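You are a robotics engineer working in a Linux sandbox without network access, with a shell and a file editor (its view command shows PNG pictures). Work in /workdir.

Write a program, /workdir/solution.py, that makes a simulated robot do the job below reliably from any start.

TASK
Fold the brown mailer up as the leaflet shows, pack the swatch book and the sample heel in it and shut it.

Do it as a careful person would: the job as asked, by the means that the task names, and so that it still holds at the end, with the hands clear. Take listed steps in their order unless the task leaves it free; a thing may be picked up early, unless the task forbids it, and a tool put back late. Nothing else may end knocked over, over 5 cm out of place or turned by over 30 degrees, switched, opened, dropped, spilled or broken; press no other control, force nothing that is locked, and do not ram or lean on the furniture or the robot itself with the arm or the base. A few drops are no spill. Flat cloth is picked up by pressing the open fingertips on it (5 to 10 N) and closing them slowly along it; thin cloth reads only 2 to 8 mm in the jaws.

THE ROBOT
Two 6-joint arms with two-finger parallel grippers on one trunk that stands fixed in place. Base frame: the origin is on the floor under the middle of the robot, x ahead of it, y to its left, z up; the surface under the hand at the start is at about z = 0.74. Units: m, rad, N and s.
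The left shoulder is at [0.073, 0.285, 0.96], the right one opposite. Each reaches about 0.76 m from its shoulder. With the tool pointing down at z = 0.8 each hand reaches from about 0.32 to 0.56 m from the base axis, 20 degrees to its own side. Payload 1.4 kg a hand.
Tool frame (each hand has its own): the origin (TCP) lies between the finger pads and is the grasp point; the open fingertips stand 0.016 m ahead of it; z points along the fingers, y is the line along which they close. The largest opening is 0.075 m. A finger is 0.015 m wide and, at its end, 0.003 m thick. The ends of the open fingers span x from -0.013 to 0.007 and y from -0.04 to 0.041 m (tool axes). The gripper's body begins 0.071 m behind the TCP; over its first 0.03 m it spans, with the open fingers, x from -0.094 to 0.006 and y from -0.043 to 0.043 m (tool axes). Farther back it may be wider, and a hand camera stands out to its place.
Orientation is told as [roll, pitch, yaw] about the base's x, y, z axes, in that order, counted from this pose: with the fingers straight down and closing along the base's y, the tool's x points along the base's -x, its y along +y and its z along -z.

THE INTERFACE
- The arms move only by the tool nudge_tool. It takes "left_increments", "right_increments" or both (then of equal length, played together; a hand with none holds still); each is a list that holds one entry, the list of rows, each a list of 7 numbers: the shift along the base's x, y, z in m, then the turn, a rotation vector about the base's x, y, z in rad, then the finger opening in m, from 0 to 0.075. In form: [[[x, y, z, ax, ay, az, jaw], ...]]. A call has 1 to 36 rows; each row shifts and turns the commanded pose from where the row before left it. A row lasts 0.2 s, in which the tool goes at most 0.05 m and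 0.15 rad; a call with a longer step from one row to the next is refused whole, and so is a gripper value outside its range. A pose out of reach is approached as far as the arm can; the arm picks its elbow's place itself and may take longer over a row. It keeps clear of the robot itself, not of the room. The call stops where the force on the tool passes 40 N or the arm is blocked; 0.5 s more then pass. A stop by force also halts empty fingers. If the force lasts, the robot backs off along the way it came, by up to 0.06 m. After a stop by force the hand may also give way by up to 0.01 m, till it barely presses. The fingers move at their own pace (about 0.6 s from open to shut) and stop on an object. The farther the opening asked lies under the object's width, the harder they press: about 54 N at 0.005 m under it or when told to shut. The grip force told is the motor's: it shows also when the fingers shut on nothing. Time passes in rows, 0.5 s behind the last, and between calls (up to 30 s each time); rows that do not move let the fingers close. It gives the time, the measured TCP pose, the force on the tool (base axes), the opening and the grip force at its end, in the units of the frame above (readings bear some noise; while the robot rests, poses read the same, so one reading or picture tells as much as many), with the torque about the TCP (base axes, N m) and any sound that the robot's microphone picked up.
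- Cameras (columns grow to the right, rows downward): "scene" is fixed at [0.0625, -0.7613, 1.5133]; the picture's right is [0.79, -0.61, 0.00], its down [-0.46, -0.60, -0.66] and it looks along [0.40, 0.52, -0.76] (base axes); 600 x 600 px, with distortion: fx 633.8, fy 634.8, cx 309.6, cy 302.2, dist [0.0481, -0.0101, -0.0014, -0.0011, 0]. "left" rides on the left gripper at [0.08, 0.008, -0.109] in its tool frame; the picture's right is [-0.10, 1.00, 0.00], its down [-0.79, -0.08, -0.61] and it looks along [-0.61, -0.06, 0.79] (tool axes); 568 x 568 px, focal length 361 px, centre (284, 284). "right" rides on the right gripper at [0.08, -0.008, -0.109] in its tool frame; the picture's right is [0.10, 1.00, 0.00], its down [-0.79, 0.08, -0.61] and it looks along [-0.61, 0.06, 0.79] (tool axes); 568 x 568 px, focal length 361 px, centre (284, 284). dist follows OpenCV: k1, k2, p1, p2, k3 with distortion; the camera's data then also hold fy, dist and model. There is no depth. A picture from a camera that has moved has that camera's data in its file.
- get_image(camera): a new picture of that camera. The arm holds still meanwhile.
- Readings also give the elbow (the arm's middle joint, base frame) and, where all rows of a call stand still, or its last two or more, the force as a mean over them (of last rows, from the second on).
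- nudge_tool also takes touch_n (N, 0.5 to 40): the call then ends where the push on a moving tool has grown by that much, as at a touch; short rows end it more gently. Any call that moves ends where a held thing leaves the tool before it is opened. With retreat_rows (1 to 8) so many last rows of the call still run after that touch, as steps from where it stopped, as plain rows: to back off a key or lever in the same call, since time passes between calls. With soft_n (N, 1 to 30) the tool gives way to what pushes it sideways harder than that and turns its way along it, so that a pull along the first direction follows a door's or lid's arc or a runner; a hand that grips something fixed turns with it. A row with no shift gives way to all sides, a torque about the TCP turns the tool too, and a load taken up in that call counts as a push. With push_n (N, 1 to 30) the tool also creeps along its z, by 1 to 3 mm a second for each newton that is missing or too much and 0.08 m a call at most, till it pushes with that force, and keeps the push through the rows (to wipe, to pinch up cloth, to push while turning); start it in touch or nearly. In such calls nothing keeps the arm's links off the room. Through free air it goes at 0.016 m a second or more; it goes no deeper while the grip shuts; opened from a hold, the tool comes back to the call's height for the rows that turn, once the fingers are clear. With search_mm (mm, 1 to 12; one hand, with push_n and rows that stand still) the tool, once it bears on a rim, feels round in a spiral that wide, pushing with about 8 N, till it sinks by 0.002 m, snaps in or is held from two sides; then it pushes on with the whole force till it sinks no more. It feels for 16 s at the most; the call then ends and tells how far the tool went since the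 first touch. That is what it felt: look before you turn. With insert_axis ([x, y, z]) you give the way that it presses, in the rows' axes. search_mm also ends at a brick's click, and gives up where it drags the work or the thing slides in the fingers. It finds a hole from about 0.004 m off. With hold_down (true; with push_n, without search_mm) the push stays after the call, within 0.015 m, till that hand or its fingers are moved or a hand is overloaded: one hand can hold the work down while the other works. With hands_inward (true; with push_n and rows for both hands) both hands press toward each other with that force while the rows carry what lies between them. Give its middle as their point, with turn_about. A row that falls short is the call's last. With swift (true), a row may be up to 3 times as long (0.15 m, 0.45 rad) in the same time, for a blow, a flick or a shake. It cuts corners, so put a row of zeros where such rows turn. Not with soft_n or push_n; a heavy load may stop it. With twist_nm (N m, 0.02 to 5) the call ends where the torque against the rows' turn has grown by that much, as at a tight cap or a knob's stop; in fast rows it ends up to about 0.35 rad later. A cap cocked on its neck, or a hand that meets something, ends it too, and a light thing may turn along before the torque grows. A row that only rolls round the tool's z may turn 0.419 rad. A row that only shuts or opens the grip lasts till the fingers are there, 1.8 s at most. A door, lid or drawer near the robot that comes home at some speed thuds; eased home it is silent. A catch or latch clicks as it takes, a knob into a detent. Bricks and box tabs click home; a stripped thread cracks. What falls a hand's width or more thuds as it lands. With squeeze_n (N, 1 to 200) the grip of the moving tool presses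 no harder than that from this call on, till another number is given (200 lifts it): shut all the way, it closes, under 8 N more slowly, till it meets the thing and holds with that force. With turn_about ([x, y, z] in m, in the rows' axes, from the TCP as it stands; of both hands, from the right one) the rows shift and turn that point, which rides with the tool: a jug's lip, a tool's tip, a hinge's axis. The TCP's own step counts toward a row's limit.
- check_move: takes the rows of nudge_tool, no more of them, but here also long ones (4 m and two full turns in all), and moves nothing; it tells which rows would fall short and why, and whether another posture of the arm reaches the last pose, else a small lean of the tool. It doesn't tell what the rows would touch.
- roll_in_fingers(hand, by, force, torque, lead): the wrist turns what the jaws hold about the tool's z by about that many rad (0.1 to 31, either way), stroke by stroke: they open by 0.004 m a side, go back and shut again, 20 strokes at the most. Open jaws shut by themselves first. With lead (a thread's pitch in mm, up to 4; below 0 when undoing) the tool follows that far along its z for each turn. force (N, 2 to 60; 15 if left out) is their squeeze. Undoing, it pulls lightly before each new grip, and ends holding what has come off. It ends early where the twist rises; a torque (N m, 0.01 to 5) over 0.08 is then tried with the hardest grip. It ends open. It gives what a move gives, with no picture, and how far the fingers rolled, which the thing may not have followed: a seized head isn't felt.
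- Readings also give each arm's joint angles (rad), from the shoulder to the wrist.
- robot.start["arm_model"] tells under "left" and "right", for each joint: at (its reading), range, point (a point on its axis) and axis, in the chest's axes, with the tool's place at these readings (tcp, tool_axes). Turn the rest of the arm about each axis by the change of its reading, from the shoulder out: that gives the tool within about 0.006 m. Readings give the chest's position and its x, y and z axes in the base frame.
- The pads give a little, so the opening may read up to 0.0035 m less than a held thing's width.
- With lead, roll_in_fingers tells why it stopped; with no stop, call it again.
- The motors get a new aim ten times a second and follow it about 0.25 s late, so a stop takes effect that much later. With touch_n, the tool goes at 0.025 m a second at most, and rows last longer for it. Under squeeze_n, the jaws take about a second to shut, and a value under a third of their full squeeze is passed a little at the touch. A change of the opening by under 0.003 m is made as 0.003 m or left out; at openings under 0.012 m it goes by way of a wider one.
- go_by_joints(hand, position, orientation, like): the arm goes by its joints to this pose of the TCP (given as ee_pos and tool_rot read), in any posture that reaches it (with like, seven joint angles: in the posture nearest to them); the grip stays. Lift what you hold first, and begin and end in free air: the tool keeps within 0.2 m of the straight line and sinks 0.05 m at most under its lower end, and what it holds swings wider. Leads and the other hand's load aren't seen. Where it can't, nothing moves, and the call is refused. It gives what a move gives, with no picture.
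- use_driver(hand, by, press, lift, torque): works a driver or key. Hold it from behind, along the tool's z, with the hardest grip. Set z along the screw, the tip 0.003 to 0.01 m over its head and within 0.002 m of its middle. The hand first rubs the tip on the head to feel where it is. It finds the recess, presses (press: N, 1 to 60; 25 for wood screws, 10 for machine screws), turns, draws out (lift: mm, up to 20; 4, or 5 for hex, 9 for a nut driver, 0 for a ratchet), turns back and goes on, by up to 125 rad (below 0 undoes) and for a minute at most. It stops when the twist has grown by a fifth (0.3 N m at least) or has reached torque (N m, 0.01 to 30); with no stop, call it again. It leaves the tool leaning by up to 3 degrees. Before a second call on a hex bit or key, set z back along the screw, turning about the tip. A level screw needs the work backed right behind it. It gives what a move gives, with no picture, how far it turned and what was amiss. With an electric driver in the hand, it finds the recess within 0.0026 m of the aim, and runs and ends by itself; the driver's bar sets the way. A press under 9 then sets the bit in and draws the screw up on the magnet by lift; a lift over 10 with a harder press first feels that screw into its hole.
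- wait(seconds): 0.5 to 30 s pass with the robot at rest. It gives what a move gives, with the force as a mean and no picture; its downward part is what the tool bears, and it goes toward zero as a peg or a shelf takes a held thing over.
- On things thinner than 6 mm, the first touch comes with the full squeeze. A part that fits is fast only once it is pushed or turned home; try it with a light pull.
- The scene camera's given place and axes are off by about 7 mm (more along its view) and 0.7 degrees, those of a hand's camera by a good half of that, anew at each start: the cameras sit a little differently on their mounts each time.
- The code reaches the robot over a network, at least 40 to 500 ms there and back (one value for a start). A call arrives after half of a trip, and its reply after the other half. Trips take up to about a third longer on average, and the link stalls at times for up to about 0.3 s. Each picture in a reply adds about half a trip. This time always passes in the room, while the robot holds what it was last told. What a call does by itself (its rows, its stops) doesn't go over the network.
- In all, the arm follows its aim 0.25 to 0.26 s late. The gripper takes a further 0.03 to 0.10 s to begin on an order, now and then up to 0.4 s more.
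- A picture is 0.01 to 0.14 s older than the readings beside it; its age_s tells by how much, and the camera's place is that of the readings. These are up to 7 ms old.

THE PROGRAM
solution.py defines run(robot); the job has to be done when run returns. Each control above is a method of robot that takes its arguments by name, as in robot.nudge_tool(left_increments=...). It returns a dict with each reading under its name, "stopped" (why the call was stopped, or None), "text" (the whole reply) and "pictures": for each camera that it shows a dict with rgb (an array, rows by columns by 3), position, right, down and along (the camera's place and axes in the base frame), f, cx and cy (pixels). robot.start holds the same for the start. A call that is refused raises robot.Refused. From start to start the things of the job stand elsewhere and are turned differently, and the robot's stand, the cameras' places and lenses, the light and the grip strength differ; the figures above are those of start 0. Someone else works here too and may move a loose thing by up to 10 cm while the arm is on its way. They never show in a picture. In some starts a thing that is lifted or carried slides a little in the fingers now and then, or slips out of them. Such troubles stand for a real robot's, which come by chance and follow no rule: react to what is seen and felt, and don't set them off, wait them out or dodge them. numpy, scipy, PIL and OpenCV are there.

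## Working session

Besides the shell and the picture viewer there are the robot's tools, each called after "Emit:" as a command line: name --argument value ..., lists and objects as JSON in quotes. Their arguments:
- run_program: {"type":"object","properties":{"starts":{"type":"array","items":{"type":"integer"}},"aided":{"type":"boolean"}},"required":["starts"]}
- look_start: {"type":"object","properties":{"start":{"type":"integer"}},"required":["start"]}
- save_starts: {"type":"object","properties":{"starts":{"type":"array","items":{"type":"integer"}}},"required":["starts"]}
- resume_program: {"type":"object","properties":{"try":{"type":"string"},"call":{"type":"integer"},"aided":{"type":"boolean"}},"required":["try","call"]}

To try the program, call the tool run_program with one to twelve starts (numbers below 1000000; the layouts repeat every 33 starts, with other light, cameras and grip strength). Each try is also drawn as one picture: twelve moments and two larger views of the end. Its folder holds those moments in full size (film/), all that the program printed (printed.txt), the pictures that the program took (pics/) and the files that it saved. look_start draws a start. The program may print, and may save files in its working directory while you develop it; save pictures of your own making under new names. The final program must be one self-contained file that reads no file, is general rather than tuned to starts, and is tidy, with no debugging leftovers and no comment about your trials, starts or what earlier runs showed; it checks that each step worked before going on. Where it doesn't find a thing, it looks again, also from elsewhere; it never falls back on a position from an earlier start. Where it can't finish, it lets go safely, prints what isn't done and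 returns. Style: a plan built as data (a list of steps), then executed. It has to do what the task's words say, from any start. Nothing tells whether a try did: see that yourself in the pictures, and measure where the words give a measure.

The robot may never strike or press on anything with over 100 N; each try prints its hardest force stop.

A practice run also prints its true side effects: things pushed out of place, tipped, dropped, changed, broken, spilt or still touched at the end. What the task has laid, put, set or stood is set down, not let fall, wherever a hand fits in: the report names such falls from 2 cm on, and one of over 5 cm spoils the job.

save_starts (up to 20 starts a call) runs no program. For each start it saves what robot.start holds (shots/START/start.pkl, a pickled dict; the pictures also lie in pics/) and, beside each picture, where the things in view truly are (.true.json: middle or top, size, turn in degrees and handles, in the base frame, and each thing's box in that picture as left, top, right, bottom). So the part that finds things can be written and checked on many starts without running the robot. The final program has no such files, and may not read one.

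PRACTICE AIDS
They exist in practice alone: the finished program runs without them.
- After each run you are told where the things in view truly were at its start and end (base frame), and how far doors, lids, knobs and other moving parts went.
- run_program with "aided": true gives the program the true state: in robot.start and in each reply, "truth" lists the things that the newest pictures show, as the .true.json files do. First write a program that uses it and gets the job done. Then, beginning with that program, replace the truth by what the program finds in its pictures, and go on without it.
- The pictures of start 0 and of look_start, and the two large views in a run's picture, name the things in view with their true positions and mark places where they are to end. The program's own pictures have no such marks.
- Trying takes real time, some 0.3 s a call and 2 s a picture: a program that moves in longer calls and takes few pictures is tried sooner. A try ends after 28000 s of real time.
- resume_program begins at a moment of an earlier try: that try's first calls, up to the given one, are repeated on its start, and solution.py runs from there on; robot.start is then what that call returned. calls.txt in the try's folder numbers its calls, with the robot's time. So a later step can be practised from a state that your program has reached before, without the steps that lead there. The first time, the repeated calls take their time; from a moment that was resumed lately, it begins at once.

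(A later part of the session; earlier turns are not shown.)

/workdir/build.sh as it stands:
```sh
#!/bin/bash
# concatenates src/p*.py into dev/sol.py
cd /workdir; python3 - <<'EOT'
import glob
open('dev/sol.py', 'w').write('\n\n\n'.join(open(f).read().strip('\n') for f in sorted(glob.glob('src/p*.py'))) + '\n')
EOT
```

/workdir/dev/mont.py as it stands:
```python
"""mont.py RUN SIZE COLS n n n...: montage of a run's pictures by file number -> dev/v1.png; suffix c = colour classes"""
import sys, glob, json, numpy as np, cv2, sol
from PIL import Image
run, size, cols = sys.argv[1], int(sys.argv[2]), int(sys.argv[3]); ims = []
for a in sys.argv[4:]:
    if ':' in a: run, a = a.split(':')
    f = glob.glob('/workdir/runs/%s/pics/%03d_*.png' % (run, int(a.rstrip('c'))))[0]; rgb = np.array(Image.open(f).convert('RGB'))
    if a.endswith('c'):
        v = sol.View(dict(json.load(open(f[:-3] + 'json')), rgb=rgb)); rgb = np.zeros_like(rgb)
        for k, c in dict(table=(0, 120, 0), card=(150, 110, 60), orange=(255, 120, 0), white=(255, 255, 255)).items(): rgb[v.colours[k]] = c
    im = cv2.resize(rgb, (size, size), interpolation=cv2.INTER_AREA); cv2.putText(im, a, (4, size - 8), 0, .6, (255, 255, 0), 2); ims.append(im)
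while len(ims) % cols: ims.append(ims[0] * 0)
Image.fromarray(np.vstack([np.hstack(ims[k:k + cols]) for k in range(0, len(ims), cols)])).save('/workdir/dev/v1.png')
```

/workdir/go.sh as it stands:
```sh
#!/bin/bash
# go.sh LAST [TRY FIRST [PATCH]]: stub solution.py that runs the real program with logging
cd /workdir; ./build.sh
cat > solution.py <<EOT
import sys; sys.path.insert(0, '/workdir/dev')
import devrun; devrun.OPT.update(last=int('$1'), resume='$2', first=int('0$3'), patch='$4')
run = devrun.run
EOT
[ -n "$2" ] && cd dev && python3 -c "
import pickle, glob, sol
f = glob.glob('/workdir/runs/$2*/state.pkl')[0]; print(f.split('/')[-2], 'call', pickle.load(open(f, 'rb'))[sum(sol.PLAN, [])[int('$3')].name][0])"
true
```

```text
truly, at the end (base frame, m): brown mailer right wall top middle [0.427, -0.108, 0.804], turned to 91.1 degrees (shut 90.0, open 0.0); brown mailer left wall top middle [0.429, 0.092, 0.804], turned to 90.6 degrees (shut 90.0, open 0.0); brown mailer right outer wall middle [0.427, -0.111, 0.773], turned to 89.6 degrees (shut 90.0, open 0.0); brown mailer right lid wing middle [0.427, -0.1, 0.779], turned to 89.1 degrees (shut 90.0, open 0.0); brown mailer right inner wall middle [0.427, -0.104, 0.773], turned to 88.3 degrees (shut 90.0, open 0.0); brown mailer left outer wall middle [0.429, 0.096, 0.773], turned to 89.6 degrees (shut 90.0, open 0.0); brown mailer left lid wing middle [0.429, 0.085, 0.779], turned to 89.1 degrees (shut 90.0, open 0.0); brown mailer left inner wall middle [0.429, 0.089, 0.773], turned to 88.8 degrees (shut 90.0, open 0.0); brown mailer lid middle [0.428, -0.008, 0.802], turned to 90.9 degrees (shut 90.0, open 0.0); brown mailer front wall middle [0.364, -0.007, 0.773], turned to 89.2 degrees (shut 90.0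, open 0.0); brown mailer tuck flap middle [0.367, -0.007, 0.772], turned to 88.7 degrees (shut 90.0, open 0.0); brown mailer back wall middle [0.491, -0.008, 0.773], turned to 91.2 degrees (shut 90.0, open 0.0); orange t-shirt middle [0.733, 0.343, 0.784], its own corners (two of the hem, then the upper outer ends) [[0.725, 0.437, 0.744], [0.752, 0.333, 0.742], [0.604, 0.424, 0.752], [0.792, 0.412, 0.741]], the middle of its top edge [0.701, 0.233, 0.744], 12% lying open
truly, parts that move: brown mailer left front ear turns from 90 (shut) to 0 (open) degrees: -0 at the start, -3.5 to 158.4 on the way, 89.6 at the end; brown mailer front wall turns from 90 (shut) to 0 (open) degrees: 0 at the start, 0 to 136.3 on the way, 89.2 at the end; brown mailer right inner wall turns from 90 (shut) to 0 (open) degrees: 0 at the start, 0 to 97.8 on the way, 88.3 at the end; brown mailer left outer wall turns from 90 (shut) to 0 (open) degrees: 0 at the start, 0 to 90.5 on the way, 89.6 at the end; brown mailer left wall top turns from 90 (shut) to 0 (open) degrees: 0 at the start, 0 to 98.4 on the way, 90.6 at the end; brown mailer left inner wall turns from 90 (shut) to 0 (open) degrees: 0 at the start, 0 to 106.8 on the way, 88.8 at the end; brown mailer right wall top turns from 90 (shut) to 0 (open) degrees: 0 at the start, 0 to 98.6 on the way, 91.1 at the end; brown mailer right front ear turns from 90 (shut) to 0 (open) degrees: -0 at the start, -3.5 to 160.9 on the way, 89.6 at the end
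The mailer is folded, packed and shut.

start 145: the program ran to its end; ended at 1121 s after 550 calls; force stops 0; side effects: none; picture: runs/112_start145/film.png
truly, at the start (base frame, m): brown mailer middle [0.369, -0.129, 0.741], turned -94.0 degrees; swatch book middle [0.388, 0.209, 0.748], turned -84.0 degrees; brown mailer inside top [0.373, -0.129, 0.743], turned -94.0 degrees; sample heel middle [0.416, -0.458, 0.748], turned -6.0 degrees; brown mailer left front ear middle [0.284, 0.006, 0.741], turned to -0.0 degrees (shut 90.0, open 0.0); brown mailer right wall top middle [0.356, -0.298, 0.741], turned to 0.0 degrees (shut 90.0, open 0.0); brown mailer right inner wall middle [0.353, -0.333, 0.741], turned to 0.0 degrees (shut 90.0, open 0.0); brown mailer left outer wall middle [0.379, 0.006, 0.741], turned to 0.0 degrees (shut 90.0, open 0.0); brown mailer right outer wall middle [0.359, -0.264, 0.741], turned to 0.0 degrees (shut 90.0, open 0.0); brown mailer left wall top middle [0.381, 0.04, 0.741], turned to 0.0 degrees (shut 90.0, open 0.0); brown mailer front wall middle [0.274, -0.122, 0.741], turned to 0.0 degrees (shut 90.0, open 0.0); brown mailer right front ear middle [0.265, -0.25, 0.741], turned to -0.0 degrees (shut 90.0, open 0.0); brown mailer left inner wall middle [0.384, 0.075, 0.741], turned to 0.0 degrees (shut 90.0, open 0.0); brown mailer right back ear middle [0.453, -0.264, 0.741], turned to 0.0 degrees (shut 90.0, open 0.0); brown mailer left back ear middle [0.472, -0.008, 0.741], turned to 0.0 degrees (shut 90.0, open 0.0); brown mailer back wall middle [0.464, -0.136, 0.741], turned to -0.0 degrees (shut 90.0, open 0.0)
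truly, at the end (base frame, m): brown mailer right wall top middle [0.425, -0.102, 0.804], turned to 91.9 degrees (shut 90.0, open 0.0); brown mailer left wall top middle [0.424, 0.098, 0.804], turned to 91.1 degrees (shut 90.0, open 0.0); brown mailer right outer wall middle [0.425, -0.105, 0.773], turned to 89.6 degrees (shut 90.0, open 0.0); brown mailer right lid wing middle [0.425, -0.094, 0.779], turned to 89.0 degrees (shut 90.0, open 0.0); brown mailer right inner wall middle [0.425, -0.098, 0.773], turned to 87.5 degrees (shut 90.0, open 0.0); brown mailer left outer wall middle [0.424, 0.102, 0.773], turned to 89.6 degrees (shut 90.0, open 0.0); brown mailer left lid wing middle [0.424, 0.091, 0.779], turned to 89.1 degrees (shut 90.0, open 0.0); brown mailer left inner wall middle [0.424, 0.095, 0.773], turned to 88.3 degrees (shut 90.0, open 0.0); brown mailer lid middle [0.425, -0.002, 0.802], turned to 90.9 degrees (shut 90.0, open 0.0); brown mailer front wall middle [0.36, -0.002, 0.773], turned to 89.2 degrees (shut 90.0, open 0.0); brown mailer back wall middle [0.488, -0.002, 0.773], turned to 91.2 degrees (shut 90.0, open 0.0); orange t-shirt middle [0.683, 0.393, 0.784], its own corners (two of the hem, then the upper outer ends) [[0.675, 0.487, 0.744], [0.702, 0.383, 0.742], [0.554, 0.474, 0.752], [0.742, 0.462, 0.741]], the middle of its top edge [0.651, 0.283, 0.744], 12% lying open
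truly, parts that move: brown mailer left front ear turns from 90 (shut) to 0 (open) degrees: -0 at the start, -2 to 159.8 on the way, 89.6 at the end; brown mailer right wall top turns from 90 (shut) to 0 (open) degrees: 0 at the start, 0 to 99 on the way, 91.9 at the end; brown mailer right inner wall turns from 90 (shut) to 0 (open) degrees: 0 at the start, 0 to 108.7 on the way, 87.5 at the end; brown mailer left outer wall turns from 90 (shut) to 0 (open) degrees: 0 at the start, 0 to 90.5 on the way, 89.6 at the end; brown mailer right outer wall turns from 90 (shut) to 0 (open) degrees: 0 at the start, 0 to 90.4 on the way, 89.6 at the end; brown mailer left wall top turns from 90 (shut) to 0 (open) degrees: 0 at the start, 0 to 97.7 on the way, 91.1 at the end; brown mailer front wall turns from 90 (shut) to 0 (open) degrees: 0 at the start, 0 to 135.4 on the way, 89.2 at the end; brown mailer right front ear turns from 90 (shut) to 0 (open) degrees: -0 at the start, -2.1 to 156.4 on the way, 89.6 at the end
The mailer is folded, packed and shut.

start 146: the program ran to its end; ended at 1186 s after 596 calls; force stops 0; side effects: none; picture: runs/112_start146/film.png
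truly, at the start (base frame, m): brown mailer middle [0.399, 0.0, 0.741], turned -50.0 degrees; swatch book middle [0.244, 0.287, 0.748], turned -24.0 degrees; brown mailer inside top [0.403, 0.003, 0.743], turned -50.0 degrees; sample heel middle [0.654, -0.276, 0.748], turned 49.0 degrees; brown mailer left wall top middle [0.29, 0.13, 0.741], turned to 0.0 degrees (shut 90.0, open 0.0); brown mailer left outer wall middle [0.312, 0.104, 0.741], turned to 0.0 degrees (shut 90.0, open 0.0); brown mailer left inner wall middle [0.268, 0.156, 0.741], turned to 0.0 degrees (shut 90.0, open 0.0); brown mailer left back ear middle [0.389, 0.159, 0.741], turned to 0.0 degrees (shut 90.0, open 0.0); brown mailer left front ear middle [0.245, 0.038, 0.741], turned to -0.0 degrees (shut 90.0, open 0.0); brown mailer back wall middle [0.473, 0.062, 0.741], turned to -0.0 degrees (shut 90.0, open 0.0); brown mailer left lid wing middle [0.471, 0.212, 0.741], turned to 0.0 degrees (shut 90.0, open 0.0); brown mailer front wall middle [0.327, -0.061, 0.741], turned to 0.0 degrees (shut 90.0, open 0.0); brown mailer lid middle [0.544, 0.123, 0.741], turned to 0.0 degrees (shut 90.0, open 0.0); brown mailer right outer wall middle [0.486, -0.103, 0.741], turned to 0.0 degrees (shut 90.0, open 0.0); brown mailer right back ear middle [0.554, -0.037, 0.741], turned to 0.0 degrees (shut 90.0, open 0.0); brown mailer right front ear middle [0.41, -0.159, 0.741], turned to -0.0 degrees (shut 90.0, open 0.0)
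truly, at the end (base frame, m): brown mailer left wall top middle [0.413, 0.147, 0.804], turned to 92.3 degrees (shut 90.0, open 0.0); brown mailer left lid wing middle [0.413, 0.139, 0.779], turned to 89.0 degrees (shut 90.0, open 0.0); brown mailer left outer wall middle [0.413, 0.15, 0.773], turned to 89.6 degrees (shut 90.0, open 0.0); brown mailer left inner wall middle [0.413, 0.143, 0.773], turned to 87.1 degrees (shut 90.0, open 0.0); brown mailer right wall top middle [0.415, -0.054, 0.804], turned to 90.7 degrees (shut 90.0, open 0.0); brown mailer lid middle [0.414, 0.046, 0.802], turned to 90.9 degrees (shut 90.0, open 0.0); brown mailer right outer wall middle [0.415, -0.057, 0.773], turned to 89.6 degrees (shut 90.0, open 0.0); brown mailer right lid wing middle [0.414, -0.046, 0.779], turned to 89.1 degrees (shut 90.0, open 0.0); brown mailer right inner wall middle [0.415, -0.05, 0.773], turned to 88.7 degrees (shut 90.0, open 0.0); brown mailer front wall middle [0.349, 0.046, 0.773], turned to 89.2 degrees (shut 90.0, open 0.0); brown mailer back wall middle [0.477, 0.047, 0.773], turned to 91.2 degrees (shut 90.0, open 0.0); orange t-shirt middle [0.275, 0.549, 0.784], its own corners (two of the hem, then the upper outer ends) [[0.203, 0.609, 0.744], [0.296, 0.555, 0.742], [0.128, 0.515, 0.752], [0.269, 0.639, 0.741]], the middle of its top edge [0.331, 0.448, 0.744], 12% lying open
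truly, parts that move: brown mailer left wall top turns from 90 (shut) to 0 (open) degrees: 0 at the start, 0 to 98.1 on the way, 92.3 at the end; brown mailer left outer wall turns from 90 (shut) to 0 (open) degrees: 0 at the start, 0 to 90.5 on the way, 89.6 at the end; brown mailer left inner wall turns from 90 (shut) to 0 (open) degrees: 0 at the start, 0 to 105.5 on the way, 87.1 at the end; brown mailer left back ear turns from 90 (shut) to 0 (open) degrees: 0 at the start, -69.4 to 148.5 on the way, 89.6 at the end; brown mailer left front ear turns from 90 (shut) to 0 (open) degrees: -0 at the start, -3 to 159.7 on the way, 89.6 at the end; brown mailer back wall turns from 90 (shut) to 0 (open) degrees: -0 at the start, -1 to 159.5 on the way, 91.2 at the end; brown mailer left lid wing turns from 90 (shut) to 0 (open) degrees: 0 at the start, -3.9 to 144.3 on the way, 89 at the end; brown mailer front wall turns from 90 (shut) to 0 (open) degrees: 0 at the start, 0 to 136 on the way, 89.2 at the end
The mailer is folded, packed and shut.

start 147: the program ran to its end; ended at 1114 s after 612 calls; force stops 0; side effects: none; picture: runs/112_start147/film.png
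truly, at the start (base frame, m): brown mailer middle [0.361, -0.134, 0.741], turned -91.0 degrees; swatch book middle [0.451, 0.187, 0.748], turned 122.0 degrees; brown mailer inside top [0.365, -0.134, 0.743], turned -91.0 degrees; sample heel middle [0.441, -0.491, 0.748], turned 27.0 degrees; brown mailer left front ear middle [0.269, -0.004, 0.741], turned to 0.0 degrees (shut 90.0, open 0.0); brown mailer right front ear middle [0.265, -0.261, 0.741], turned to 0.0 degrees (shut 90.0, open 0.0); brown mailer right outer wall middle [0.36, -0.269, 0.741], turned to 0.0 degrees (shut 90.0, open 0.0); brown mailer right wall top middle [0.359, -0.303, 0.741], turned to 0.0 degrees (shut 90.0, open 0.0); brown mailer left wall top middle [0.364, 0.036, 0.741], turned to 0.0 degrees (shut 90.0, open 0.0); brown mailer left outer wall middle [0.363, 0.001, 0.741], turned to 0.0 degrees (shut 90.0, open 0.0); brown mailer left inner wall middle [0.364, 0.071, 0.741], turned to 0.0 degrees (shut 90.0, open 0.0); brown mailer right inner wall middle [0.359, -0.338, 0.741], turned to 0.0 degrees (shut 90.0, open 0.0); brown mailer front wall middle [0.266, -0.132, 0.741], turned to 0.0 degrees (shut 90.0, open 0.0); brown mailer right back ear middle [0.454, -0.263, 0.741], turned to 0.0 degrees (shut 90.0, open 0.0); brown mailer left back ear middle [0.457, -0.006, 0.741], turned to 0.0 degrees (shut 90.0, open 0.0); brown mailer back wall middle [0.457, -0.135, 0.741], turned to -0.0 degrees (shut 90.0, open 0.0)
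truly, at the end (base frame, m): brown mailer right wall top middle [0.433, -0.106, 0.804], turned to 90.8 degrees (shut 90.0, open 0.0); brown mailer left wall top middle [0.433, 0.094, 0.805], turned to 90.3 degrees (shut 90.0, open 0.0); brown mailer right outer wall middle [0.433, -0.109, 0.773], turned to 89.6 degrees (shut 90.0, open 0.0); brown mailer right lid wing middle [0.433, -0.098, 0.779], turned to 89.1 degrees (shut 90.0, open 0.0); brown mailer left outer wall middle [0.433, 0.098, 0.773], turned to 89.6 degrees (shut 90.0, open 0.0); brown mailer left lid wing middle [0.432, 0.086, 0.779], turned to 89.1 degrees (shut 90.0, open 0.0); brown mailer right inner wall middle [0.433, -0.102, 0.773], turned to 88.5 degrees (shut 90.0, open 0.0); brown mailer lid middle [0.433, -0.006, 0.802], turned to 90.9 degrees (shut 90.0, open 0.0); brown mailer front wall middle [0.368, -0.006, 0.773], turned to 89.2 degrees (shut 90.0, open 0.0); brown mailer tuck flap middle [0.371, -0.006, 0.772], turned to 88.7 degrees (shut 90.0, open 0.0); brown mailer back wall middle [0.496, -0.006, 0.773], turned to 91.2 degrees (shut 90.0, open 0.0); orange t-shirt middle [0.683, 0.343, 0.784], its own corners (two of the hem, then the upper outer ends) [[0.675, 0.437, 0.744], [0.702, 0.333, 0.742], [0.554, 0.424, 0.752], [0.742, 0.412, 0.741]], the middle of its top edge [0.651, 0.233, 0.744], 12% lying open
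truly, parts that move: brown mailer left front ear turns from 90 (shut) to 0 (open) degrees: 0 at the start, -3.4 to 160.2 on the way, 89.6 at the end; brown mailer right front ear turns from 90 (shut) to 0 (open) degrees: 0 at the start, -3.4 to 166.6 on the way, 89.6 at the end; brown mailer right outer wall turns from 90 (shut) to 0 (open) degrees: 0 at the start, 0 to 90.4 on the way, 89.6 at the end; brown mailer right wall top turns from 90 (shut) to 0 (open) degrees: 0 at the start, 0 to 98.3 on the way, 90.8 at the end; brown mailer left wall top turns from 90 (shut) to 0 (open) degrees: 0 at the start, -0.1 to 98.8 on the way, 90.3 at the end; brown mailer left outer wall turns from 90 (shut) to 0 (open) degrees: 0 at the start, 0 to 90.4 on the way, 89.6 at the end; brown mailer left inner wall turns from 90 (shut) to 0 (open) degrees: 0 at the start, 0 to 105.4 on the way, 89.1 at the end; brown mailer right inner wall turns from 90 (shut) to 0 (open) degrees: 0 at the start, 0 to 111 on the way, 88.5 at the end
The mailer is folded, packed and shut.

start 148: the program ran to its end; ended at 1128 s after 557 calls; force stops 0; side effects: none; picture: runs/112_start148/film.png
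truly, at the start (base frame, m): brown mailer middle [0.443, -0.18, 0.741], turned -91.0 degrees; swatch book middle [0.476, 0.216, 0.748], turned 109.0 degrees; brown mailer inside top [0.447, -0.18, 0.743], turned -91.0 degrees; sample heel middle [0.379, -0.487, 0.748], turned -2.0 degrees; brown mailer right front ear middle [0.345, -0.306, 0.741], turned to -0.0 degrees (shut 90.0, open 0.0); brown mailer right inner wall middle [0.438, -0.384, 0.741], turned to 0.0 degrees (shut 90.0, open 0.0); brown mailer right wall top middle [0.439, -0.35, 0.741], turned to 0.0 degrees (shut 90.0, open 0.0); brown mailer right outer wall middle [0.439, -0.315, 0.741], turned to 0.0 degrees (shut 90.0, open 0.0); orange t-shirt middle [0.683, 0.343, 0.784], its own corners (two of the hem, then the upper outer ends) [[0.675, 0.437, 0.744], [0.702, 0.333, 0.742], [0.554, 0.424, 0.752], [0.742, 0.412, 0.741]], the middle of its top edge [0.651, 0.233, 0.744], 12% lying open; brown mailer left inner wall middle [0.447, 0.024, 0.741], turned to 0.0 degrees (shut 90.0, open 0.0)
truly, at the end (base frame, m): brown mailer right wall top middle [0.421, -0.102, 0.804], turned to 93.0 degrees (shut 90.0, open 0.0); brown mailer left wall top middle [0.423, 0.099, 0.804], turned to 91.3 degrees (shut 90.0, open 0.0); brown mailer right outer wall middle [0.421, -0.105, 0.773], turned to 89.6 degrees (shut 90.0, open 0.0); brown mailer right lid wing middle [0.421, -0.094, 0.779], turned to 89.0 degrees (shut 90.0, open 0.0); brown mailer left outer wall middle [0.423, 0.102, 0.773], turned to 89.6 degrees (shut 90.0, open 0.0); brown mailer left lid wing middle [0.423, 0.091, 0.779], turned to 89.1 degrees (shut 90.0, open 0.0); brown mailer left inner wall middle [0.423, 0.095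, 0.773], turned to 88.1 degrees (shut 90.0, open 0.0); brown mailer lid middle [0.422, -0.001, 0.802], turned to 90.9 degrees (shut 90.0, open 0.0); brown mailer front wall middle [0.357, -0.001, 0.773], turned to 89.2 degrees (shut 90.0, open 0.0); brown mailer back wall middle [0.485, -0.002, 0.773], turned to 91.2 degrees (shut 90.0, open 0.0); orange t-shirt middle [0.683, 0.343, 0.784], its own corners (two of the hem, then the upper outer ends) [[0.675, 0.437, 0.744], [0.702, 0.333, 0.742], [0.554, 0.424, 0.752], [0.742, 0.412, 0.741]], the middle of its top edge [0.651, 0.233, 0.744], 12% lying open
truly, parts that move: brown mailer right front ear turns from 90 (shut) to 0 (open) degrees: -0 at the start, -3.1 to 153.7 on the way, 89.6 at the end; brown mailer right inner wall turns from 90 (shut) to 0 (open) degrees: 0 at the start, 0 to 107.9 on the way, 86.3 at the end; brown mailer right wall top turns from 90 (shut) to 0 (open) degrees: 0 at the start, 0 to 98.5 on the way, 93 at the end; brown mailer right outer wall turns from 90 (shut) to 0 (open) degrees: 0 at the start, 0 to 90.4 on the way, 89.6 at the end; brown mailer left inner wall turns from 90 (shut) to 0 (open) degrees: 0 at the start, 0 to 107.2 on the way, 88.1 at the end; brown mailer front wall turns from 90 (shut) to 0 (open) degrees: 0 at the start, 0 to 136.1 on the way, 89.2 at the end; brown mailer right back ear turns from 90 (shut) to 0 (open) degrees: 0 at the start, -68.5 to 156.3 on the way, 89.6 at the end; brown mailer back wall turns from 90 (shut) to 0 (open) degrees: -0 at the start, -0.3 to 159.1 on the way, 91.2 at the end
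The mailer is folded, packed and shut.

start 149: the program ran to its end; ended at 1174 s after 578 calls; force stops 3, the hardest at 40 N; side effects: none; picture: runs/112_start149/film.png
truly, at the start (base frame, m): brown mailer middle [0.339, -0.062, 0.741], turned -79.0 degrees; swatch book middle [0.428, 0.222, 0.748], turned -55.0 degrees; brown mailer inside top [0.343, -0.061, 0.743], turned -79.0 degrees; sample heel middle [0.391, -0.459, 0.748], turned -23.0 degrees; brown mailer left outer wall middle [0.313, 0.071, 0.741], turned to 0.0 degrees (shut 90.0, open 0.0); brown mailer left front ear middle [0.222, 0.046, 0.741], turned to -0.0 degrees (shut 90.0, open 0.0); brown mailer left wall top middle [0.306, 0.105, 0.741], turned to 0.0 degrees (shut 90.0, open 0.0); brown mailer left inner wall middle [0.3, 0.138, 0.741], turned to 0.0 degrees (shut 90.0, open 0.0); brown mailer left back ear middle [0.407, 0.082, 0.741], turned to 0.0 degrees (shut 90.0, open 0.0); brown mailer front wall middle [0.246, -0.08, 0.741], turned to 0.0 degrees (shut 90.0, open 0.0); brown mailer right front ear middle [0.271, -0.206, 0.741], turned to -0.0 degrees (shut 90.0, open 0.0); brown mailer right wall top middle [0.372, -0.229, 0.741], turned to 0.0 degrees (shut 90.0, open 0.0); brown mailer right inner wall middle [0.378, -0.262, 0.741], turned to 0.0 degrees (shut 90.0, open 0.0); brown mailer right outer wall middle [0.365, -0.194, 0.741], turned to 0.0 degrees (shut 90.0, open 0.0); brown mailer back wall middle [0.433, -0.043, 0.741], turned to -0.0 degrees (shut 90.0, open 0.0); brown mailer right back ear middle [0.456, -0.17, 0.741], turned to 0.0 degrees (shut 90.0, open 0.0)
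truly, at the end (base frame, m): brown mailer middle [0.468, -0.002, 0.741], turned -90.0 degrees; swatch book middle [0.396, 0.396, 0.748], turned 19.0 degrees; brown mailer inside top [0.472, -0.002, 0.743], turned -90.0 degrees; sample heel middle [0.391, -0.459, 0.748], turned -23.0 degrees; brown mailer left lid wing middle [0.53, 0.114, 0.868], turned to 0.1 degrees (shut 90.0, open 0.0); brown mailer right lid wing middle [0.534, -0.117, 0.868], turned to -7.9 degrees (shut 90.0, open 0.0); brown mailer left wall top middle [0.468, 0.099, 0.804], turned to 91.9 degrees (shut 90.0, open 0.0); brown mailer right inner wall middle [0.469, -0.141, 0.775], turned to 48.6 degrees (shut 90.0, open 0.0); brown mailer right wall top middle [0.469, -0.167, 0.753], turned to 87.8 degrees (shut 90.0, open 0.0); brown mailer right front ear middle [0.433, -0.099, 0.772], turned to 94.8 degrees (shut 90.0, open 0.0); brown mailer left outer wall middle [0.468, 0.102, 0.773], turned to 89.6 degrees (shut 90.0, open 0.0); brown mailer left inner wall middle [0.468, 0.095, 0.773], turned to 87.4 degrees (shut 90.0, open 0.0); brown mailer tuck flap middle [0.529, -0.001, 0.957], turned to 0.1 degrees (shut 90.0, open 0.0); brown mailer right outer wall middle [0.469, -0.136, 0.746], turned to 7.6 degrees (shut 90.0, open 0.0); brown mailer right back ear middle [0.503, -0.103, 0.771], turned to 87.2 degrees (shut 90.0, open 0.0); brown mailer lid middle [0.53, -0.001, 0.867], turned to -0.1 degrees (shut 90.0, open 0.0)
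truly, parts that move: brown mailer left outer wall turns from 90 (shut) to 0 (open) degrees: 0 at the start, 0 to 90.5 on the way, 89.6 at the end; brown mailer left front ear turns from 90 (shut) to 0 (open) degrees: -0 at the start, -4.2 to 160 on the way, 89.5 at the end; brown mailer left wall top turns from 90 (shut) to 0 (open) degrees: 0 at the start, 0 to 98.2 on the way, 91.9 at the end; brown mailer left inner wall turns from 90 (shut) to 0 (open) degrees: 0 at the start, 0 to 109.9 on the way, 87.4 at the end; brown mailer left back ear turns from 90 (shut) to 0 (open) degrees: 0 at the start, -68.7 to 145.8 on the way, 89.6 at the end; brown mailer front wall turns from 90 (shut) to 0 (open) degrees: 0 at the start, 0 to 136.8 on the way, 89.4 at the end; brown mailer right front ear turns from 90 (shut) to 0 (open) degrees: -0 at the start, -4.2 to 160.8 on the way, 94.8 at the end; brown mailer right wall top turns from 90 (shut) to 0 (open) degrees: 0 at the start, -0.5 to 152 on the way, 87.8 at the end
Could not roll the right side wall over: something holds a hand back.
Not done: roll the right side wall over; pack the sample heel; pack the swatch book; fold the tuck flap; fold the right lid wing; fold the left lid wing; draw the mailer nearer; tuck the wings and the flap in; press the lid shut

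start 150: the program ran to its end; ended at 1371 s after 633 calls; force stops 0; side effects: none; picture: runs/112_start150/film.png
truly, at the start (base frame, m): brown mailer middle [0.321, -0.091, 0.741], turned -74.0 degrees; swatch book middle [0.328, 0.269, 0.748], turned -176.0 degrees; brown mailer inside top [0.325, -0.09, 0.743], turned -74.0 degrees; sample heel middle [0.285, -0.443, 0.748], turned -5.0 degrees; brown mailer right front ear middle [0.266, -0.241, 0.741], turned to -0.0 degrees (shut 90.0, open 0.0); brown mailer right wall top middle [0.367, -0.254, 0.741], turned to 0.0 degrees (shut 90.0, open 0.0); brown mailer right outer wall middle [0.358, -0.221, 0.741], turned to 0.0 degrees (shut 90.0, open 0.0); brown mailer right inner wall middle [0.377, -0.287, 0.741], turned to 0.0 degrees (shut 90.0, open 0.0); brown mailer left outer wall middle [0.284, 0.039, 0.741], turned to 0.0 degrees (shut 90.0, open 0.0); brown mailer left wall top middle [0.274, 0.072, 0.741], turned to 0.0 degrees (shut 90.0, open 0.0); brown mailer left inner wall middle [0.265, 0.105, 0.741], turned to 0.0 degrees (shut 90.0, open 0.0); brown mailer left front ear middle [0.195, 0.007, 0.741], turned to -0.0 degrees (shut 90.0, open 0.0); brown mailer front wall middle [0.229, -0.117, 0.741], turned to 0.0 degrees (shut 90.0, open 0.0); brown mailer left back ear middle [0.376, 0.059, 0.741], turned to 0.0 degrees (shut 90.0, open 0.0); brown mailer right back ear middle [0.447, -0.189, 0.741], turned to 0.0 degrees (shut 90.0, open 0.0); brown mailer back wall middle [0.413, -0.065, 0.741], turned to -0.0 degrees (shut 90.0, open 0.0)
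truly, at the end (base frame, m): brown mailer right wall top middle [0.412, -0.106, 0.804], turned to 90.6 degrees (shut 90.0, open 0.0); brown mailer left wall top middle [0.418, 0.094, 0.804], turned to 92.1 degrees (shut 90.0, open 0.0); brown mailer right outer wall middle [0.412, -0.109, 0.773], turned to 89.6 degrees (shut 90.0, open 0.0); brown mailer right lid wing middle [0.412, -0.098, 0.779], turned to 89.1 degrees (shut 90.0, open 0.0); brown mailer right inner wall middle [0.412, -0.102, 0.773], turned to 88.7 degrees (shut 90.0, open 0.0); brown mailer left outer wall middle [0.418, 0.098, 0.773], turned to 89.6 degrees (shut 90.0, open 0.0); brown mailer left lid wing middle [0.418, 0.087, 0.779], turned to 89.0 degrees (shut 90.0, open 0.0); brown mailer left inner wall middle [0.418, 0.091, 0.773], turned to 87.2 degrees (shut 90.0, open 0.0); brown mailer lid middle [0.415, -0.006, 0.802], turned to 90.9 degrees (shut 90.0, open 0.0); brown mailer front wall middle [0.351, -0.004, 0.773], turned to 89.2 degrees (shut 90.0, open 0.0); brown mailer tuck flap middle [0.354, -0.004, 0.772], turned to 88.7 degrees (shut 90.0, open 0.0); brown mailer back wall middle [0.479, -0.008, 0.773], turned to 91.2 degrees (shut 90.0, open 0.0); orange t-shirt middle [0.583, 0.393, 0.784], its own corners (two of the hem, then the upper outer ends) [[0.575, 0.487, 0.744], [0.602, 0.383, 0.742], [0.454, 0.474, 0.752], [0.642, 0.462, 0.741]], the middle of its top edge [0.551, 0.283, 0.744], 12% lying open; mailer leaflet middle [0.754, -0.048, 0.873], turned -85.0 degrees; red cloth middle [0.532, -0.577, 0.762], its own corners [[0.52, -0.591, 0.741], [0.622, -0.568, 0.741], [0.434, -0.594, 0.759], [0.426, -0.596, 0.742]], 19% lying open
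truly, parts that move: brown mailer right front ear turns from 90 (shut) to 0 (open) degrees: -0 at the start, -3.9 to 155.5 on the way, 89.6 at the end; brown mailer right wall top turns from 90 (shut) to 0 (open) degrees: 0 at the start, 0 to 98.7 on the way, 90.6 at the end; brown mailer right outer wall turns from 90 (shut) to 0 (open) degrees: 0 at the start, 0 to 90.4 on the way, 89.6 at the end; brown mailer right inner wall turns from 90 (shut) to 0 (open) degrees: 0 at the start, 0 to 110.2 on the way, 88.7 at the end; brown mailer left outer wall turns from 90 (shut) to 0 (open) degrees: 0 at the start, 0 to 90.4 on the way, 89.6 at the end; brown mailer left wall top turns from 90 (shut) to 0 (open) degrees: 0 at the start, 0 to 98.3 on the way, 92.1 at the end; brown mailer left inner wall turns from 90 (shut) to 0 (open) degrees: 0 at the start, 0 to 107.7 on the way, 87.2 at the end; brown mailer left front ear turns from 90 (shut) to 0 (open) degrees: -0 at the start, -3.9 to 161.8 on the way, 89.6 at the end
The mailer is folded, packed and shut.

start 151: the program ran to its end; ended at 1831 s after 811 calls; force stops 0; side effects: none; picture: runs/112_start151/film.png
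truly, at the start (base frame, m): brown mailer middle [0.401, -0.176, 0.741], turned -75.0 degrees; swatch book middle [0.409, 0.17, 0.748], turned 119.0 degrees; brown mailer inside top [0.404, -0.175, 0.743], turned -75.0 degrees; sample heel middle [0.443, -0.542, 0.748], turned 12.0 degrees; brown mailer left front ear middle [0.276, -0.076, 0.741], turned to -0.0 degrees (shut 90.0, open 0.0); brown mailer left inner wall middle [0.348, 0.021, 0.741], turned to 0.0 degrees (shut 90.0, open 0.0); brown mailer left wall top middle [0.357, -0.012, 0.741], turned to 0.0 degrees (shut 90.0, open 0.0); brown mailer left outer wall middle [0.366, -0.045, 0.741], turned to 0.0 degrees (shut 90.0, open 0.0); brown mailer left back ear middle [0.458, -0.027, 0.741], turned to 0.0 degrees (shut 90.0, open 0.0); brown mailer front wall middle [0.309, -0.2, 0.741], turned to 0.0 degrees (shut 90.0, open 0.0); brown mailer back wall middle [0.493, -0.151, 0.741], turned to -0.0 degrees (shut 90.0, open 0.0); brown mailer left lid wing middle [0.555, -0.015, 0.741], turned to 0.0 degrees (shut 90.0, open 0.0); brown mailer right front ear middle [0.343, -0.324, 0.741], turned to -0.0 degrees (shut 90.0, open 0.0); brown mailer right inner wall middle [0.454, -0.373, 0.741], turned to 0.0 degrees (shut 90.0, open 0.0); brown mailer lid middle [0.584, -0.127, 0.741], turned to 0.0 degrees (shut 90.0, open 0.0); brown mailer right wall top middle [0.445, -0.34, 0.741], turned to 0.0 degrees (shut 90.0, open 0.0)
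truly, at the end (base frame, m): brown mailer right wall top middle [0.433, -0.099, 0.804], turned to 90.7 degrees (shut 90.0, open 0.0); brown mailer left wall top middle [0.429, 0.101, 0.805], turned to 90.4 degrees (shut 90.0, open 0.0); brown mailer right outer wall middle [0.433, -0.103, 0.773], turned to 89.6 degrees (shut 90.0, open 0.0); brown mailer left outer wall middle [0.429, 0.104, 0.773], turned to 89.6 degrees (shut 90.0, open 0.0); brown mailer right lid wing middle [0.432, -0.092, 0.779], turned to 89.0 degrees (shut 90.0, open 0.0); brown mailer left lid wing middle [0.429, 0.093, 0.779], turned to 89.1 degrees (shut 90.0, open 0.0); brown mailer right inner wall middle [0.433, -0.096, 0.773], turned to 88.6 degrees (shut 90.0, open 0.0); brown mailer left inner wall middle [0.429, 0.097, 0.773], turned to 89.0 degrees (shut 90.0, open 0.0); brown mailer lid middle [0.431, 0.001, 0.802], turned to 91.0 degrees (shut 90.0, open 0.0); brown mailer front wall middle [0.366, -0.001, 0.773], turned to 89.2 degrees (shut 90.0, open 0.0); brown mailer tuck flap middle [0.369, 0.0, 0.772], turned to 88.7 degrees (shut 90.0, open 0.0); brown mailer back wall middle [0.494, 0.002, 0.773], turned to 91.2 degrees (shut 90.0, open 0.0); orange t-shirt middle [0.682, 0.293, 0.783], its own corners (two of the hem, then the upper outer ends) [[0.675, 0.387, 0.744], [0.702, 0.283, 0.742], [0.553, 0.373, 0.752], [0.742, 0.362, 0.741]], the middle of its top edge [0.651, 0.183, 0.744], 12% lying open
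truly, parts that move: brown mailer left front ear turns from 90 (shut) to 0 (open) degrees: -0 at the start, -3.3 to 156.9 on the way, 89.6 at the end; brown mailer left inner wall turns from 90 (shut) to 0 (open) degrees: 0 at the start, 0 to 124 on the way, 89 at the end; brown mailer left wall top turns from 90 (shut) to 0 (open) degrees: 0 at the start, 0 to 90.8 on the way, 90.4 at the end; brown mailer left outer wall turns from 90 (shut) to 0 (open) degrees: 0 at the start, -0.1 to 90.7 on the way, 89.6 at the end; brown mailer left back ear turns from 90 (shut) to 0 (open) degrees: 0 at the start, -58.6 to 146.3 on the way, 89.6 at the end; brown mailer front wall turns from 90 (shut) to 0 (open) degrees: 0 at the start, 0 to 136.2 on the way, 89.2 at the end; brown mailer back wall turns from 90 (shut) to 0 (open) degrees: -0 at the start, -0.6 to 156.2 on the way, 91.2 at the end; brown mailer left lid wing turns from 90 (shut) to 0 (open) degrees: 0 at the start, -0.5 to 143.5 on the way, 89.1 at the end
The mailer is folded, packed and shut.

start 152: the program ran to its end; ended at 1099 s after 576 calls; force stops 0; side effects: none; picture: runs/112_start152/film.png
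truly, at the start (base frame, m): brown mailer middle [0.456, -0.014, 0.741], turned -166.0 degrees; swatch book middle [0.465, 0.207, 0.748], turned 3.0 degrees; brown mailer inside top [0.457, -0.018, 0.743], turned -166.0 degrees; sample heel middle [0.422, -0.449, 0.748], turned -11.0 degrees; red cloth middle [0.632, -0.577, 0.762], its own corners [[0.62, -0.591, 0.741], [0.722, -0.568, 0.741], [0.534, -0.594, 0.759], [0.526, -0.596, 0.742]], 19% lying open; brown mailer right lid wing middle [0.389, -0.227, 0.741], turned to 0.0 degrees (shut 90.0, open 0.0); brown mailer tuck flap middle [0.523, -0.286, 0.741], turned to -0.0 degrees (shut 90.0, open 0.0)
truly, at the end (base frame, m): brown mailer right wall top middle [0.43, -0.111, 0.804], turned to 90.6 degrees (shut 90.0, open 0.0); brown mailer left wall top middle [0.432, 0.089, 0.804], turned to 91.4 degrees (shut 90.0, open 0.0); brown mailer right outer wall middle [0.43, -0.114, 0.773], turned to 89.6 degrees (shut 90.0, open 0.0); brown mailer right lid wing middle [0.43, -0.103, 0.779], turned to 89.1 degrees (shut 90.0, open 0.0); brown mailer right inner wall middle [0.43, -0.107, 0.773], turned to 88.8 degrees (shut 90.0, open 0.0); brown mailer left outer wall middle [0.432, 0.093, 0.773], turned to 89.6 degrees (shut 90.0, open 0.0); brown mailer left lid wing middle [0.432, 0.081, 0.779], turned to 89.1 degrees (shut 90.0, open 0.0); brown mailer lid middle [0.431, -0.011, 0.802], turned to 90.9 degrees (shut 90.0, open 0.0); brown mailer front wall middle [0.367, -0.01, 0.773], turned to 89.2 degrees (shut 90.0, open 0.0); brown mailer back wall middle [0.494, -0.012, 0.773], turned to 91.2 degrees (shut 90.0, open 0.0); orange t-shirt middle [0.683, 0.393, 0.784], its own corners (two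 of the hem, then the upper outer ends) [[0.675, 0.487, 0.744], [0.702, 0.383, 0.742], [0.554, 0.474, 0.752], [0.742, 0.462, 0.741]], the middle of its top edge [0.651, 0.283, 0.744], 12% lying open
truly, parts that move: brown mailer right lid wing turns from 90 (shut) to 0 (open) degrees: 0 at the start, -53.3 to 146.1 on the way, 89.1 at the end; brown mailer tuck flap turns from 90 (shut) to 0 (open) degrees: -0 at the start, -0 to 132.8 on the way, 88.7 at the end; brown mailer right back ear turns from 90 (shut) to 0 (open) degrees: 0 at the start, -48 to 156.5 on the way, 89.6 at the end; brown mailer lid turns from 90 (shut) to 0 (open) degrees: 0 at the start, -6.6 to 90.9 on the way, 90.9 at the end; brown mailer back wall turns from 90 (shut) to 0 (open) degrees: -0 at the start, -1 to 153.2 on the way, 91.2 at the end; brown mailer front wall turns from 90 (shut) to 0 (open) degrees: 0 at the start, 0 to 136.7 on the way, 89.2 at the end; brown mailer right outer wall turns from 90 (shut) to 0 (open) degrees: -0 at the start, -0 to 90.4 on the way, 89.6 at the end; brown mailer right wall top turns from 90 (shut) to 0 (open) degrees: 0 at the start, 0 to 98.3 on the way, 90.6 at the end
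The mailer is folded, packed and shut.

start 153: the program ran to its end; ended at 1260 s after 590 calls; force stops 0; side effects: none; picture: runs/112_start153/film.png
truly, at the start (base frame, m): brown mailer middle [0.474, -0.17, 0.741], turned -1.0 degrees; swatch book middle [0.416, 0.236, 0.748], turned 35.0 degrees; brown mailer inside top [0.474, -0.166, 0.743], turned -1.0 degrees; sample heel middle [0.412, -0.467, 0.748], turned -31.0 degrees; brown mailer left front ear middle [0.344, -0.262, 0.741], turned to -0.0 degrees (shut 90.0, open 0.0); brown mailer left lid wing middle [0.362, 0.023, 0.741], turned to 0.0 degrees (shut 90.0, open 0.0); brown mailer left back ear middle [0.347, -0.073, 0.741], turned to 0.0 degrees (shut 90.0, open 0.0); brown mailer front wall middle [0.472, -0.265, 0.741], turned to 0.0 degrees (shut 90.0, open 0.0); brown mailer left outer wall middle [0.339, -0.167, 0.741], turned to -0.0 degrees (shut 90.0, open 0.0); brown mailer left wall top middle [0.304, -0.167, 0.741], turned to 0.0 degrees (shut 90.0, open 0.0); brown mailer left inner wall middle [0.27, -0.166, 0.741], turned to 0.0 degrees (shut 90.0, open 0.0); brown mailer lid middle [0.478, 0.019, 0.741], turned to 0.0 degrees (shut 90.0, open 0.0); brown mailer tuck flap middle [0.479, 0.11, 0.741], turned to -0.0 degrees (shut 90.0, open 0.0); brown mailer back wall middle [0.476, -0.074, 0.741], turned to -0.0 degrees (shut 90.0, open 0.0); brown mailer right front ear middle [0.601, -0.267, 0.741], turned to -0.0 degrees (shut 90.0, open 0.0); brown mailer right outer wall middle [0.609, -0.173, 0.741], turned to 0.0 degrees (shut 90.0, open 0.0)
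truly, at the end (base frame, m): brown mailer right wall top middle [0.414, -0.105, 0.804], turned to 91.3 degrees (shut 90.0, open 0.0); brown mailer left wall top middle [0.414, 0.096, 0.804], turned to 91.2 degrees (shut 90.0, open 0.0); brown mailer right outer wall middle [0.414, -0.108, 0.773], turned to 89.6 degrees (shut 90.0, open 0.0); brown mailer right lid wing middle [0.414, -0.097, 0.779], turned to 89.1 degrees (shut 90.0, open 0.0); brown mailer left outer wall middle [0.414, 0.099, 0.773], turned to 89.6 degrees (shut 90.0, open 0.0); brown mailer left lid wing middle [0.414, 0.088, 0.779], turned to 89.1 degrees (shut 90.0, open 0.0); brown mailer left inner wall middle [0.414, 0.092, 0.773], turned to 88.2 degrees (shut 90.0, open 0.0); brown mailer lid middle [0.415, -0.004, 0.802], turned to 90.9 degrees (shut 90.0, open 0.0); brown mailer front wall middle [0.35, -0.004, 0.773], turned to 89.2 degrees (shut 90.0, open 0.0); brown mailer back wall middle [0.478, -0.005, 0.773], turned to 91.2 degrees (shut 90.0, open 0.0); orange t-shirt middle [0.683, 0.393, 0.784], its own corners (two of the hem, then the upper outer ends) [[0.675, 0.487, 0.744], [0.702, 0.383, 0.742], [0.554, 0.474, 0.752], [0.742, 0.462, 0.741]], the middle of its top edge [0.651, 0.283, 0.744], 12% lying open
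truly, parts that move: brown mailer left front ear turns from 90 (shut) to 0 (open) degrees: -0 at the start, -3.7 to 156.2 on the way, 89.6 at the end; brown mailer left lid wing turns from 90 (shut) to 0 (open) degrees: 0 at the start, 0 to 144.7 on the way, 89.1 at the end; brown mailer left back ear turns from 90 (shut) to 0 (open) degrees: 0 at the start, -68.8 to 146.1 on the way, 89.6 at the end; brown mailer front wall turns from 90 (shut) to 0 (open) degrees: 0 at the start, 0 to 136.5 on the way, 89.2 at the end; brown mailer left outer wall turns from 90 (shut) to 0 (open) degrees: -0 at the start, -0.1 to 90.4 on the way, 89.6 at the end; brown mailer left wall top turns from 90 (shut) to 0 (open) degrees: 0 at the start, 0 to 98.4 on the way, 91.2 at the end; brown mailer left inner wall turns from 90 (shut) to 0 (open) degrees: 0 at the start, 0 to 106.9 on the way, 88.2 at the end; brown mailer lid turns from 90 (shut) to 0 (open) degrees: 0 at the start, -8.7 to 90.9 on the way, 90.9 at the end
The mailer is folded, packed and shut.
```

```bash
cd /workdir; cmp dev/sol.py solution.py && echo same; for s in 149 151; do echo; echo $s; ls runs/112_start$s/pics | grep png | sed 's/.png//' | awk -F_ '$1>280{printf "%s%s ", $1, substr($2,1,1)}'; done
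```

```text
same

149
286r 287s 293l 294s 299l 300s 307l 308s 309l 310s 317l 318s 319l 320s 329l 330s 335l 336s 341l 342s 355l 356s 357l 358s 377l 378s 384r 385s 390r 391s 396r 397s 398r 399s 408r 409s 410r 411s 422r 423s 424r 425s 464l 465r 466s 468r 469s 474r 475s 513l 514r 515s 517r 518s 523r 524s 538l 539r 540s 542r 543s 548r 549s 563l 564r 565s 567r 568s 573r 574s 588l 589r 590s 592r 593s 598r 599s 613l 614r 615s 
151
281s 288l 289s 290l 291s 298l 299s 300l 301s 310l 311s 316l 317s 322l 323s 335l 336s 337l 338s 378l 380r 381s 383l 384s 389l 390s 407l 408r 409s 411l 412s 417l 418s 427l 428s 433l 434s 439l 440s 476l 477r 478s 480l 481s 486l 487s 504l 505r 506s 508l 509s 514l 515s 532l 533r 534s 536l 537s 542l 543s 558l 559s 565r 566s 571r 572s 577r 578s 579r 580s 593r 594s 595r 596s 615r 616s 627r 633l 634s 641r 649l 659l 660r 661s 663l 665l 667l 669l 671l 673l 675l 682l 691l 697l 703r 705s 712l 715r 716s 721r 722s 731r 732s 733r 734s 753r 755r 756s 762l 763s 768l 769s 788l 790l 791s 797l 798s 807l 808r 809s 811r 812s 815r 816s 836r 837s 840l 841r 842s 848l 849r 850s 
```

View /workdir/runs/112_start149/film.png

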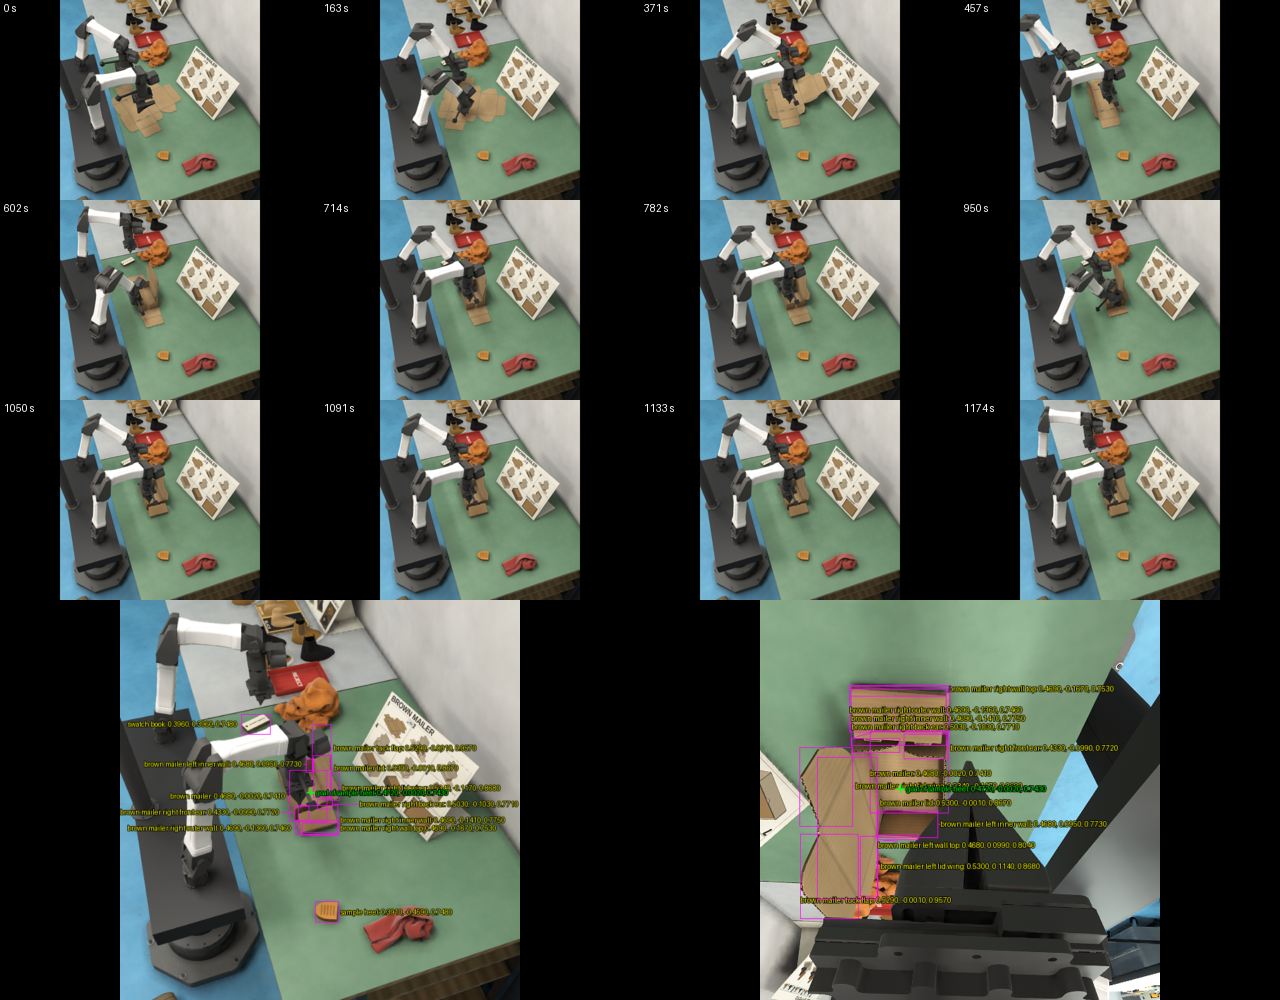

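```bash
cd /workdir; ./go.sh 19; cd dev; python3 mont.py 112_start149 330 4 408 422 465 514 112_start151:335 378 407 476; cd ..; sed -n 390,440p runs/112_start149/calls.txt | awk '{printf "%s:%s%s ", $1,$2,substr($4,1,1)}'
```

```text
390:781.2g 391:781.5g 392:781.7g 393:788.3n 394:790.5n 395:795.0n 396:796.9n 397:798.5n 398:800.1n 399:801.8n 400:803.5n 401:806.8n 402:808.6n 403:813.0n 404:814.7n 405:816.9n 406:821.8n 407:823.8n 408:828.2n 409:833.8n 410:836.1n 411:840.9n 412:846.4n 413:848.6n 414:853.5n 415:859.9n 416:862.1n 417:867.2n 418:869.4n 419:870.6n 420:872.1n 421:874.1n 422:876.1n 423:880.0n 424:882.2n 425:883.6n 426:885.7n 427:887.7n 428:889.6n 429:889.8g 430:890.0g 431:890.3g 432:892.8n 433:893.0g 434:893.2g 435:895.6n 436:897.6n 437:898.7n 438:900.9n 439:901.1g 440:901.3g 
```

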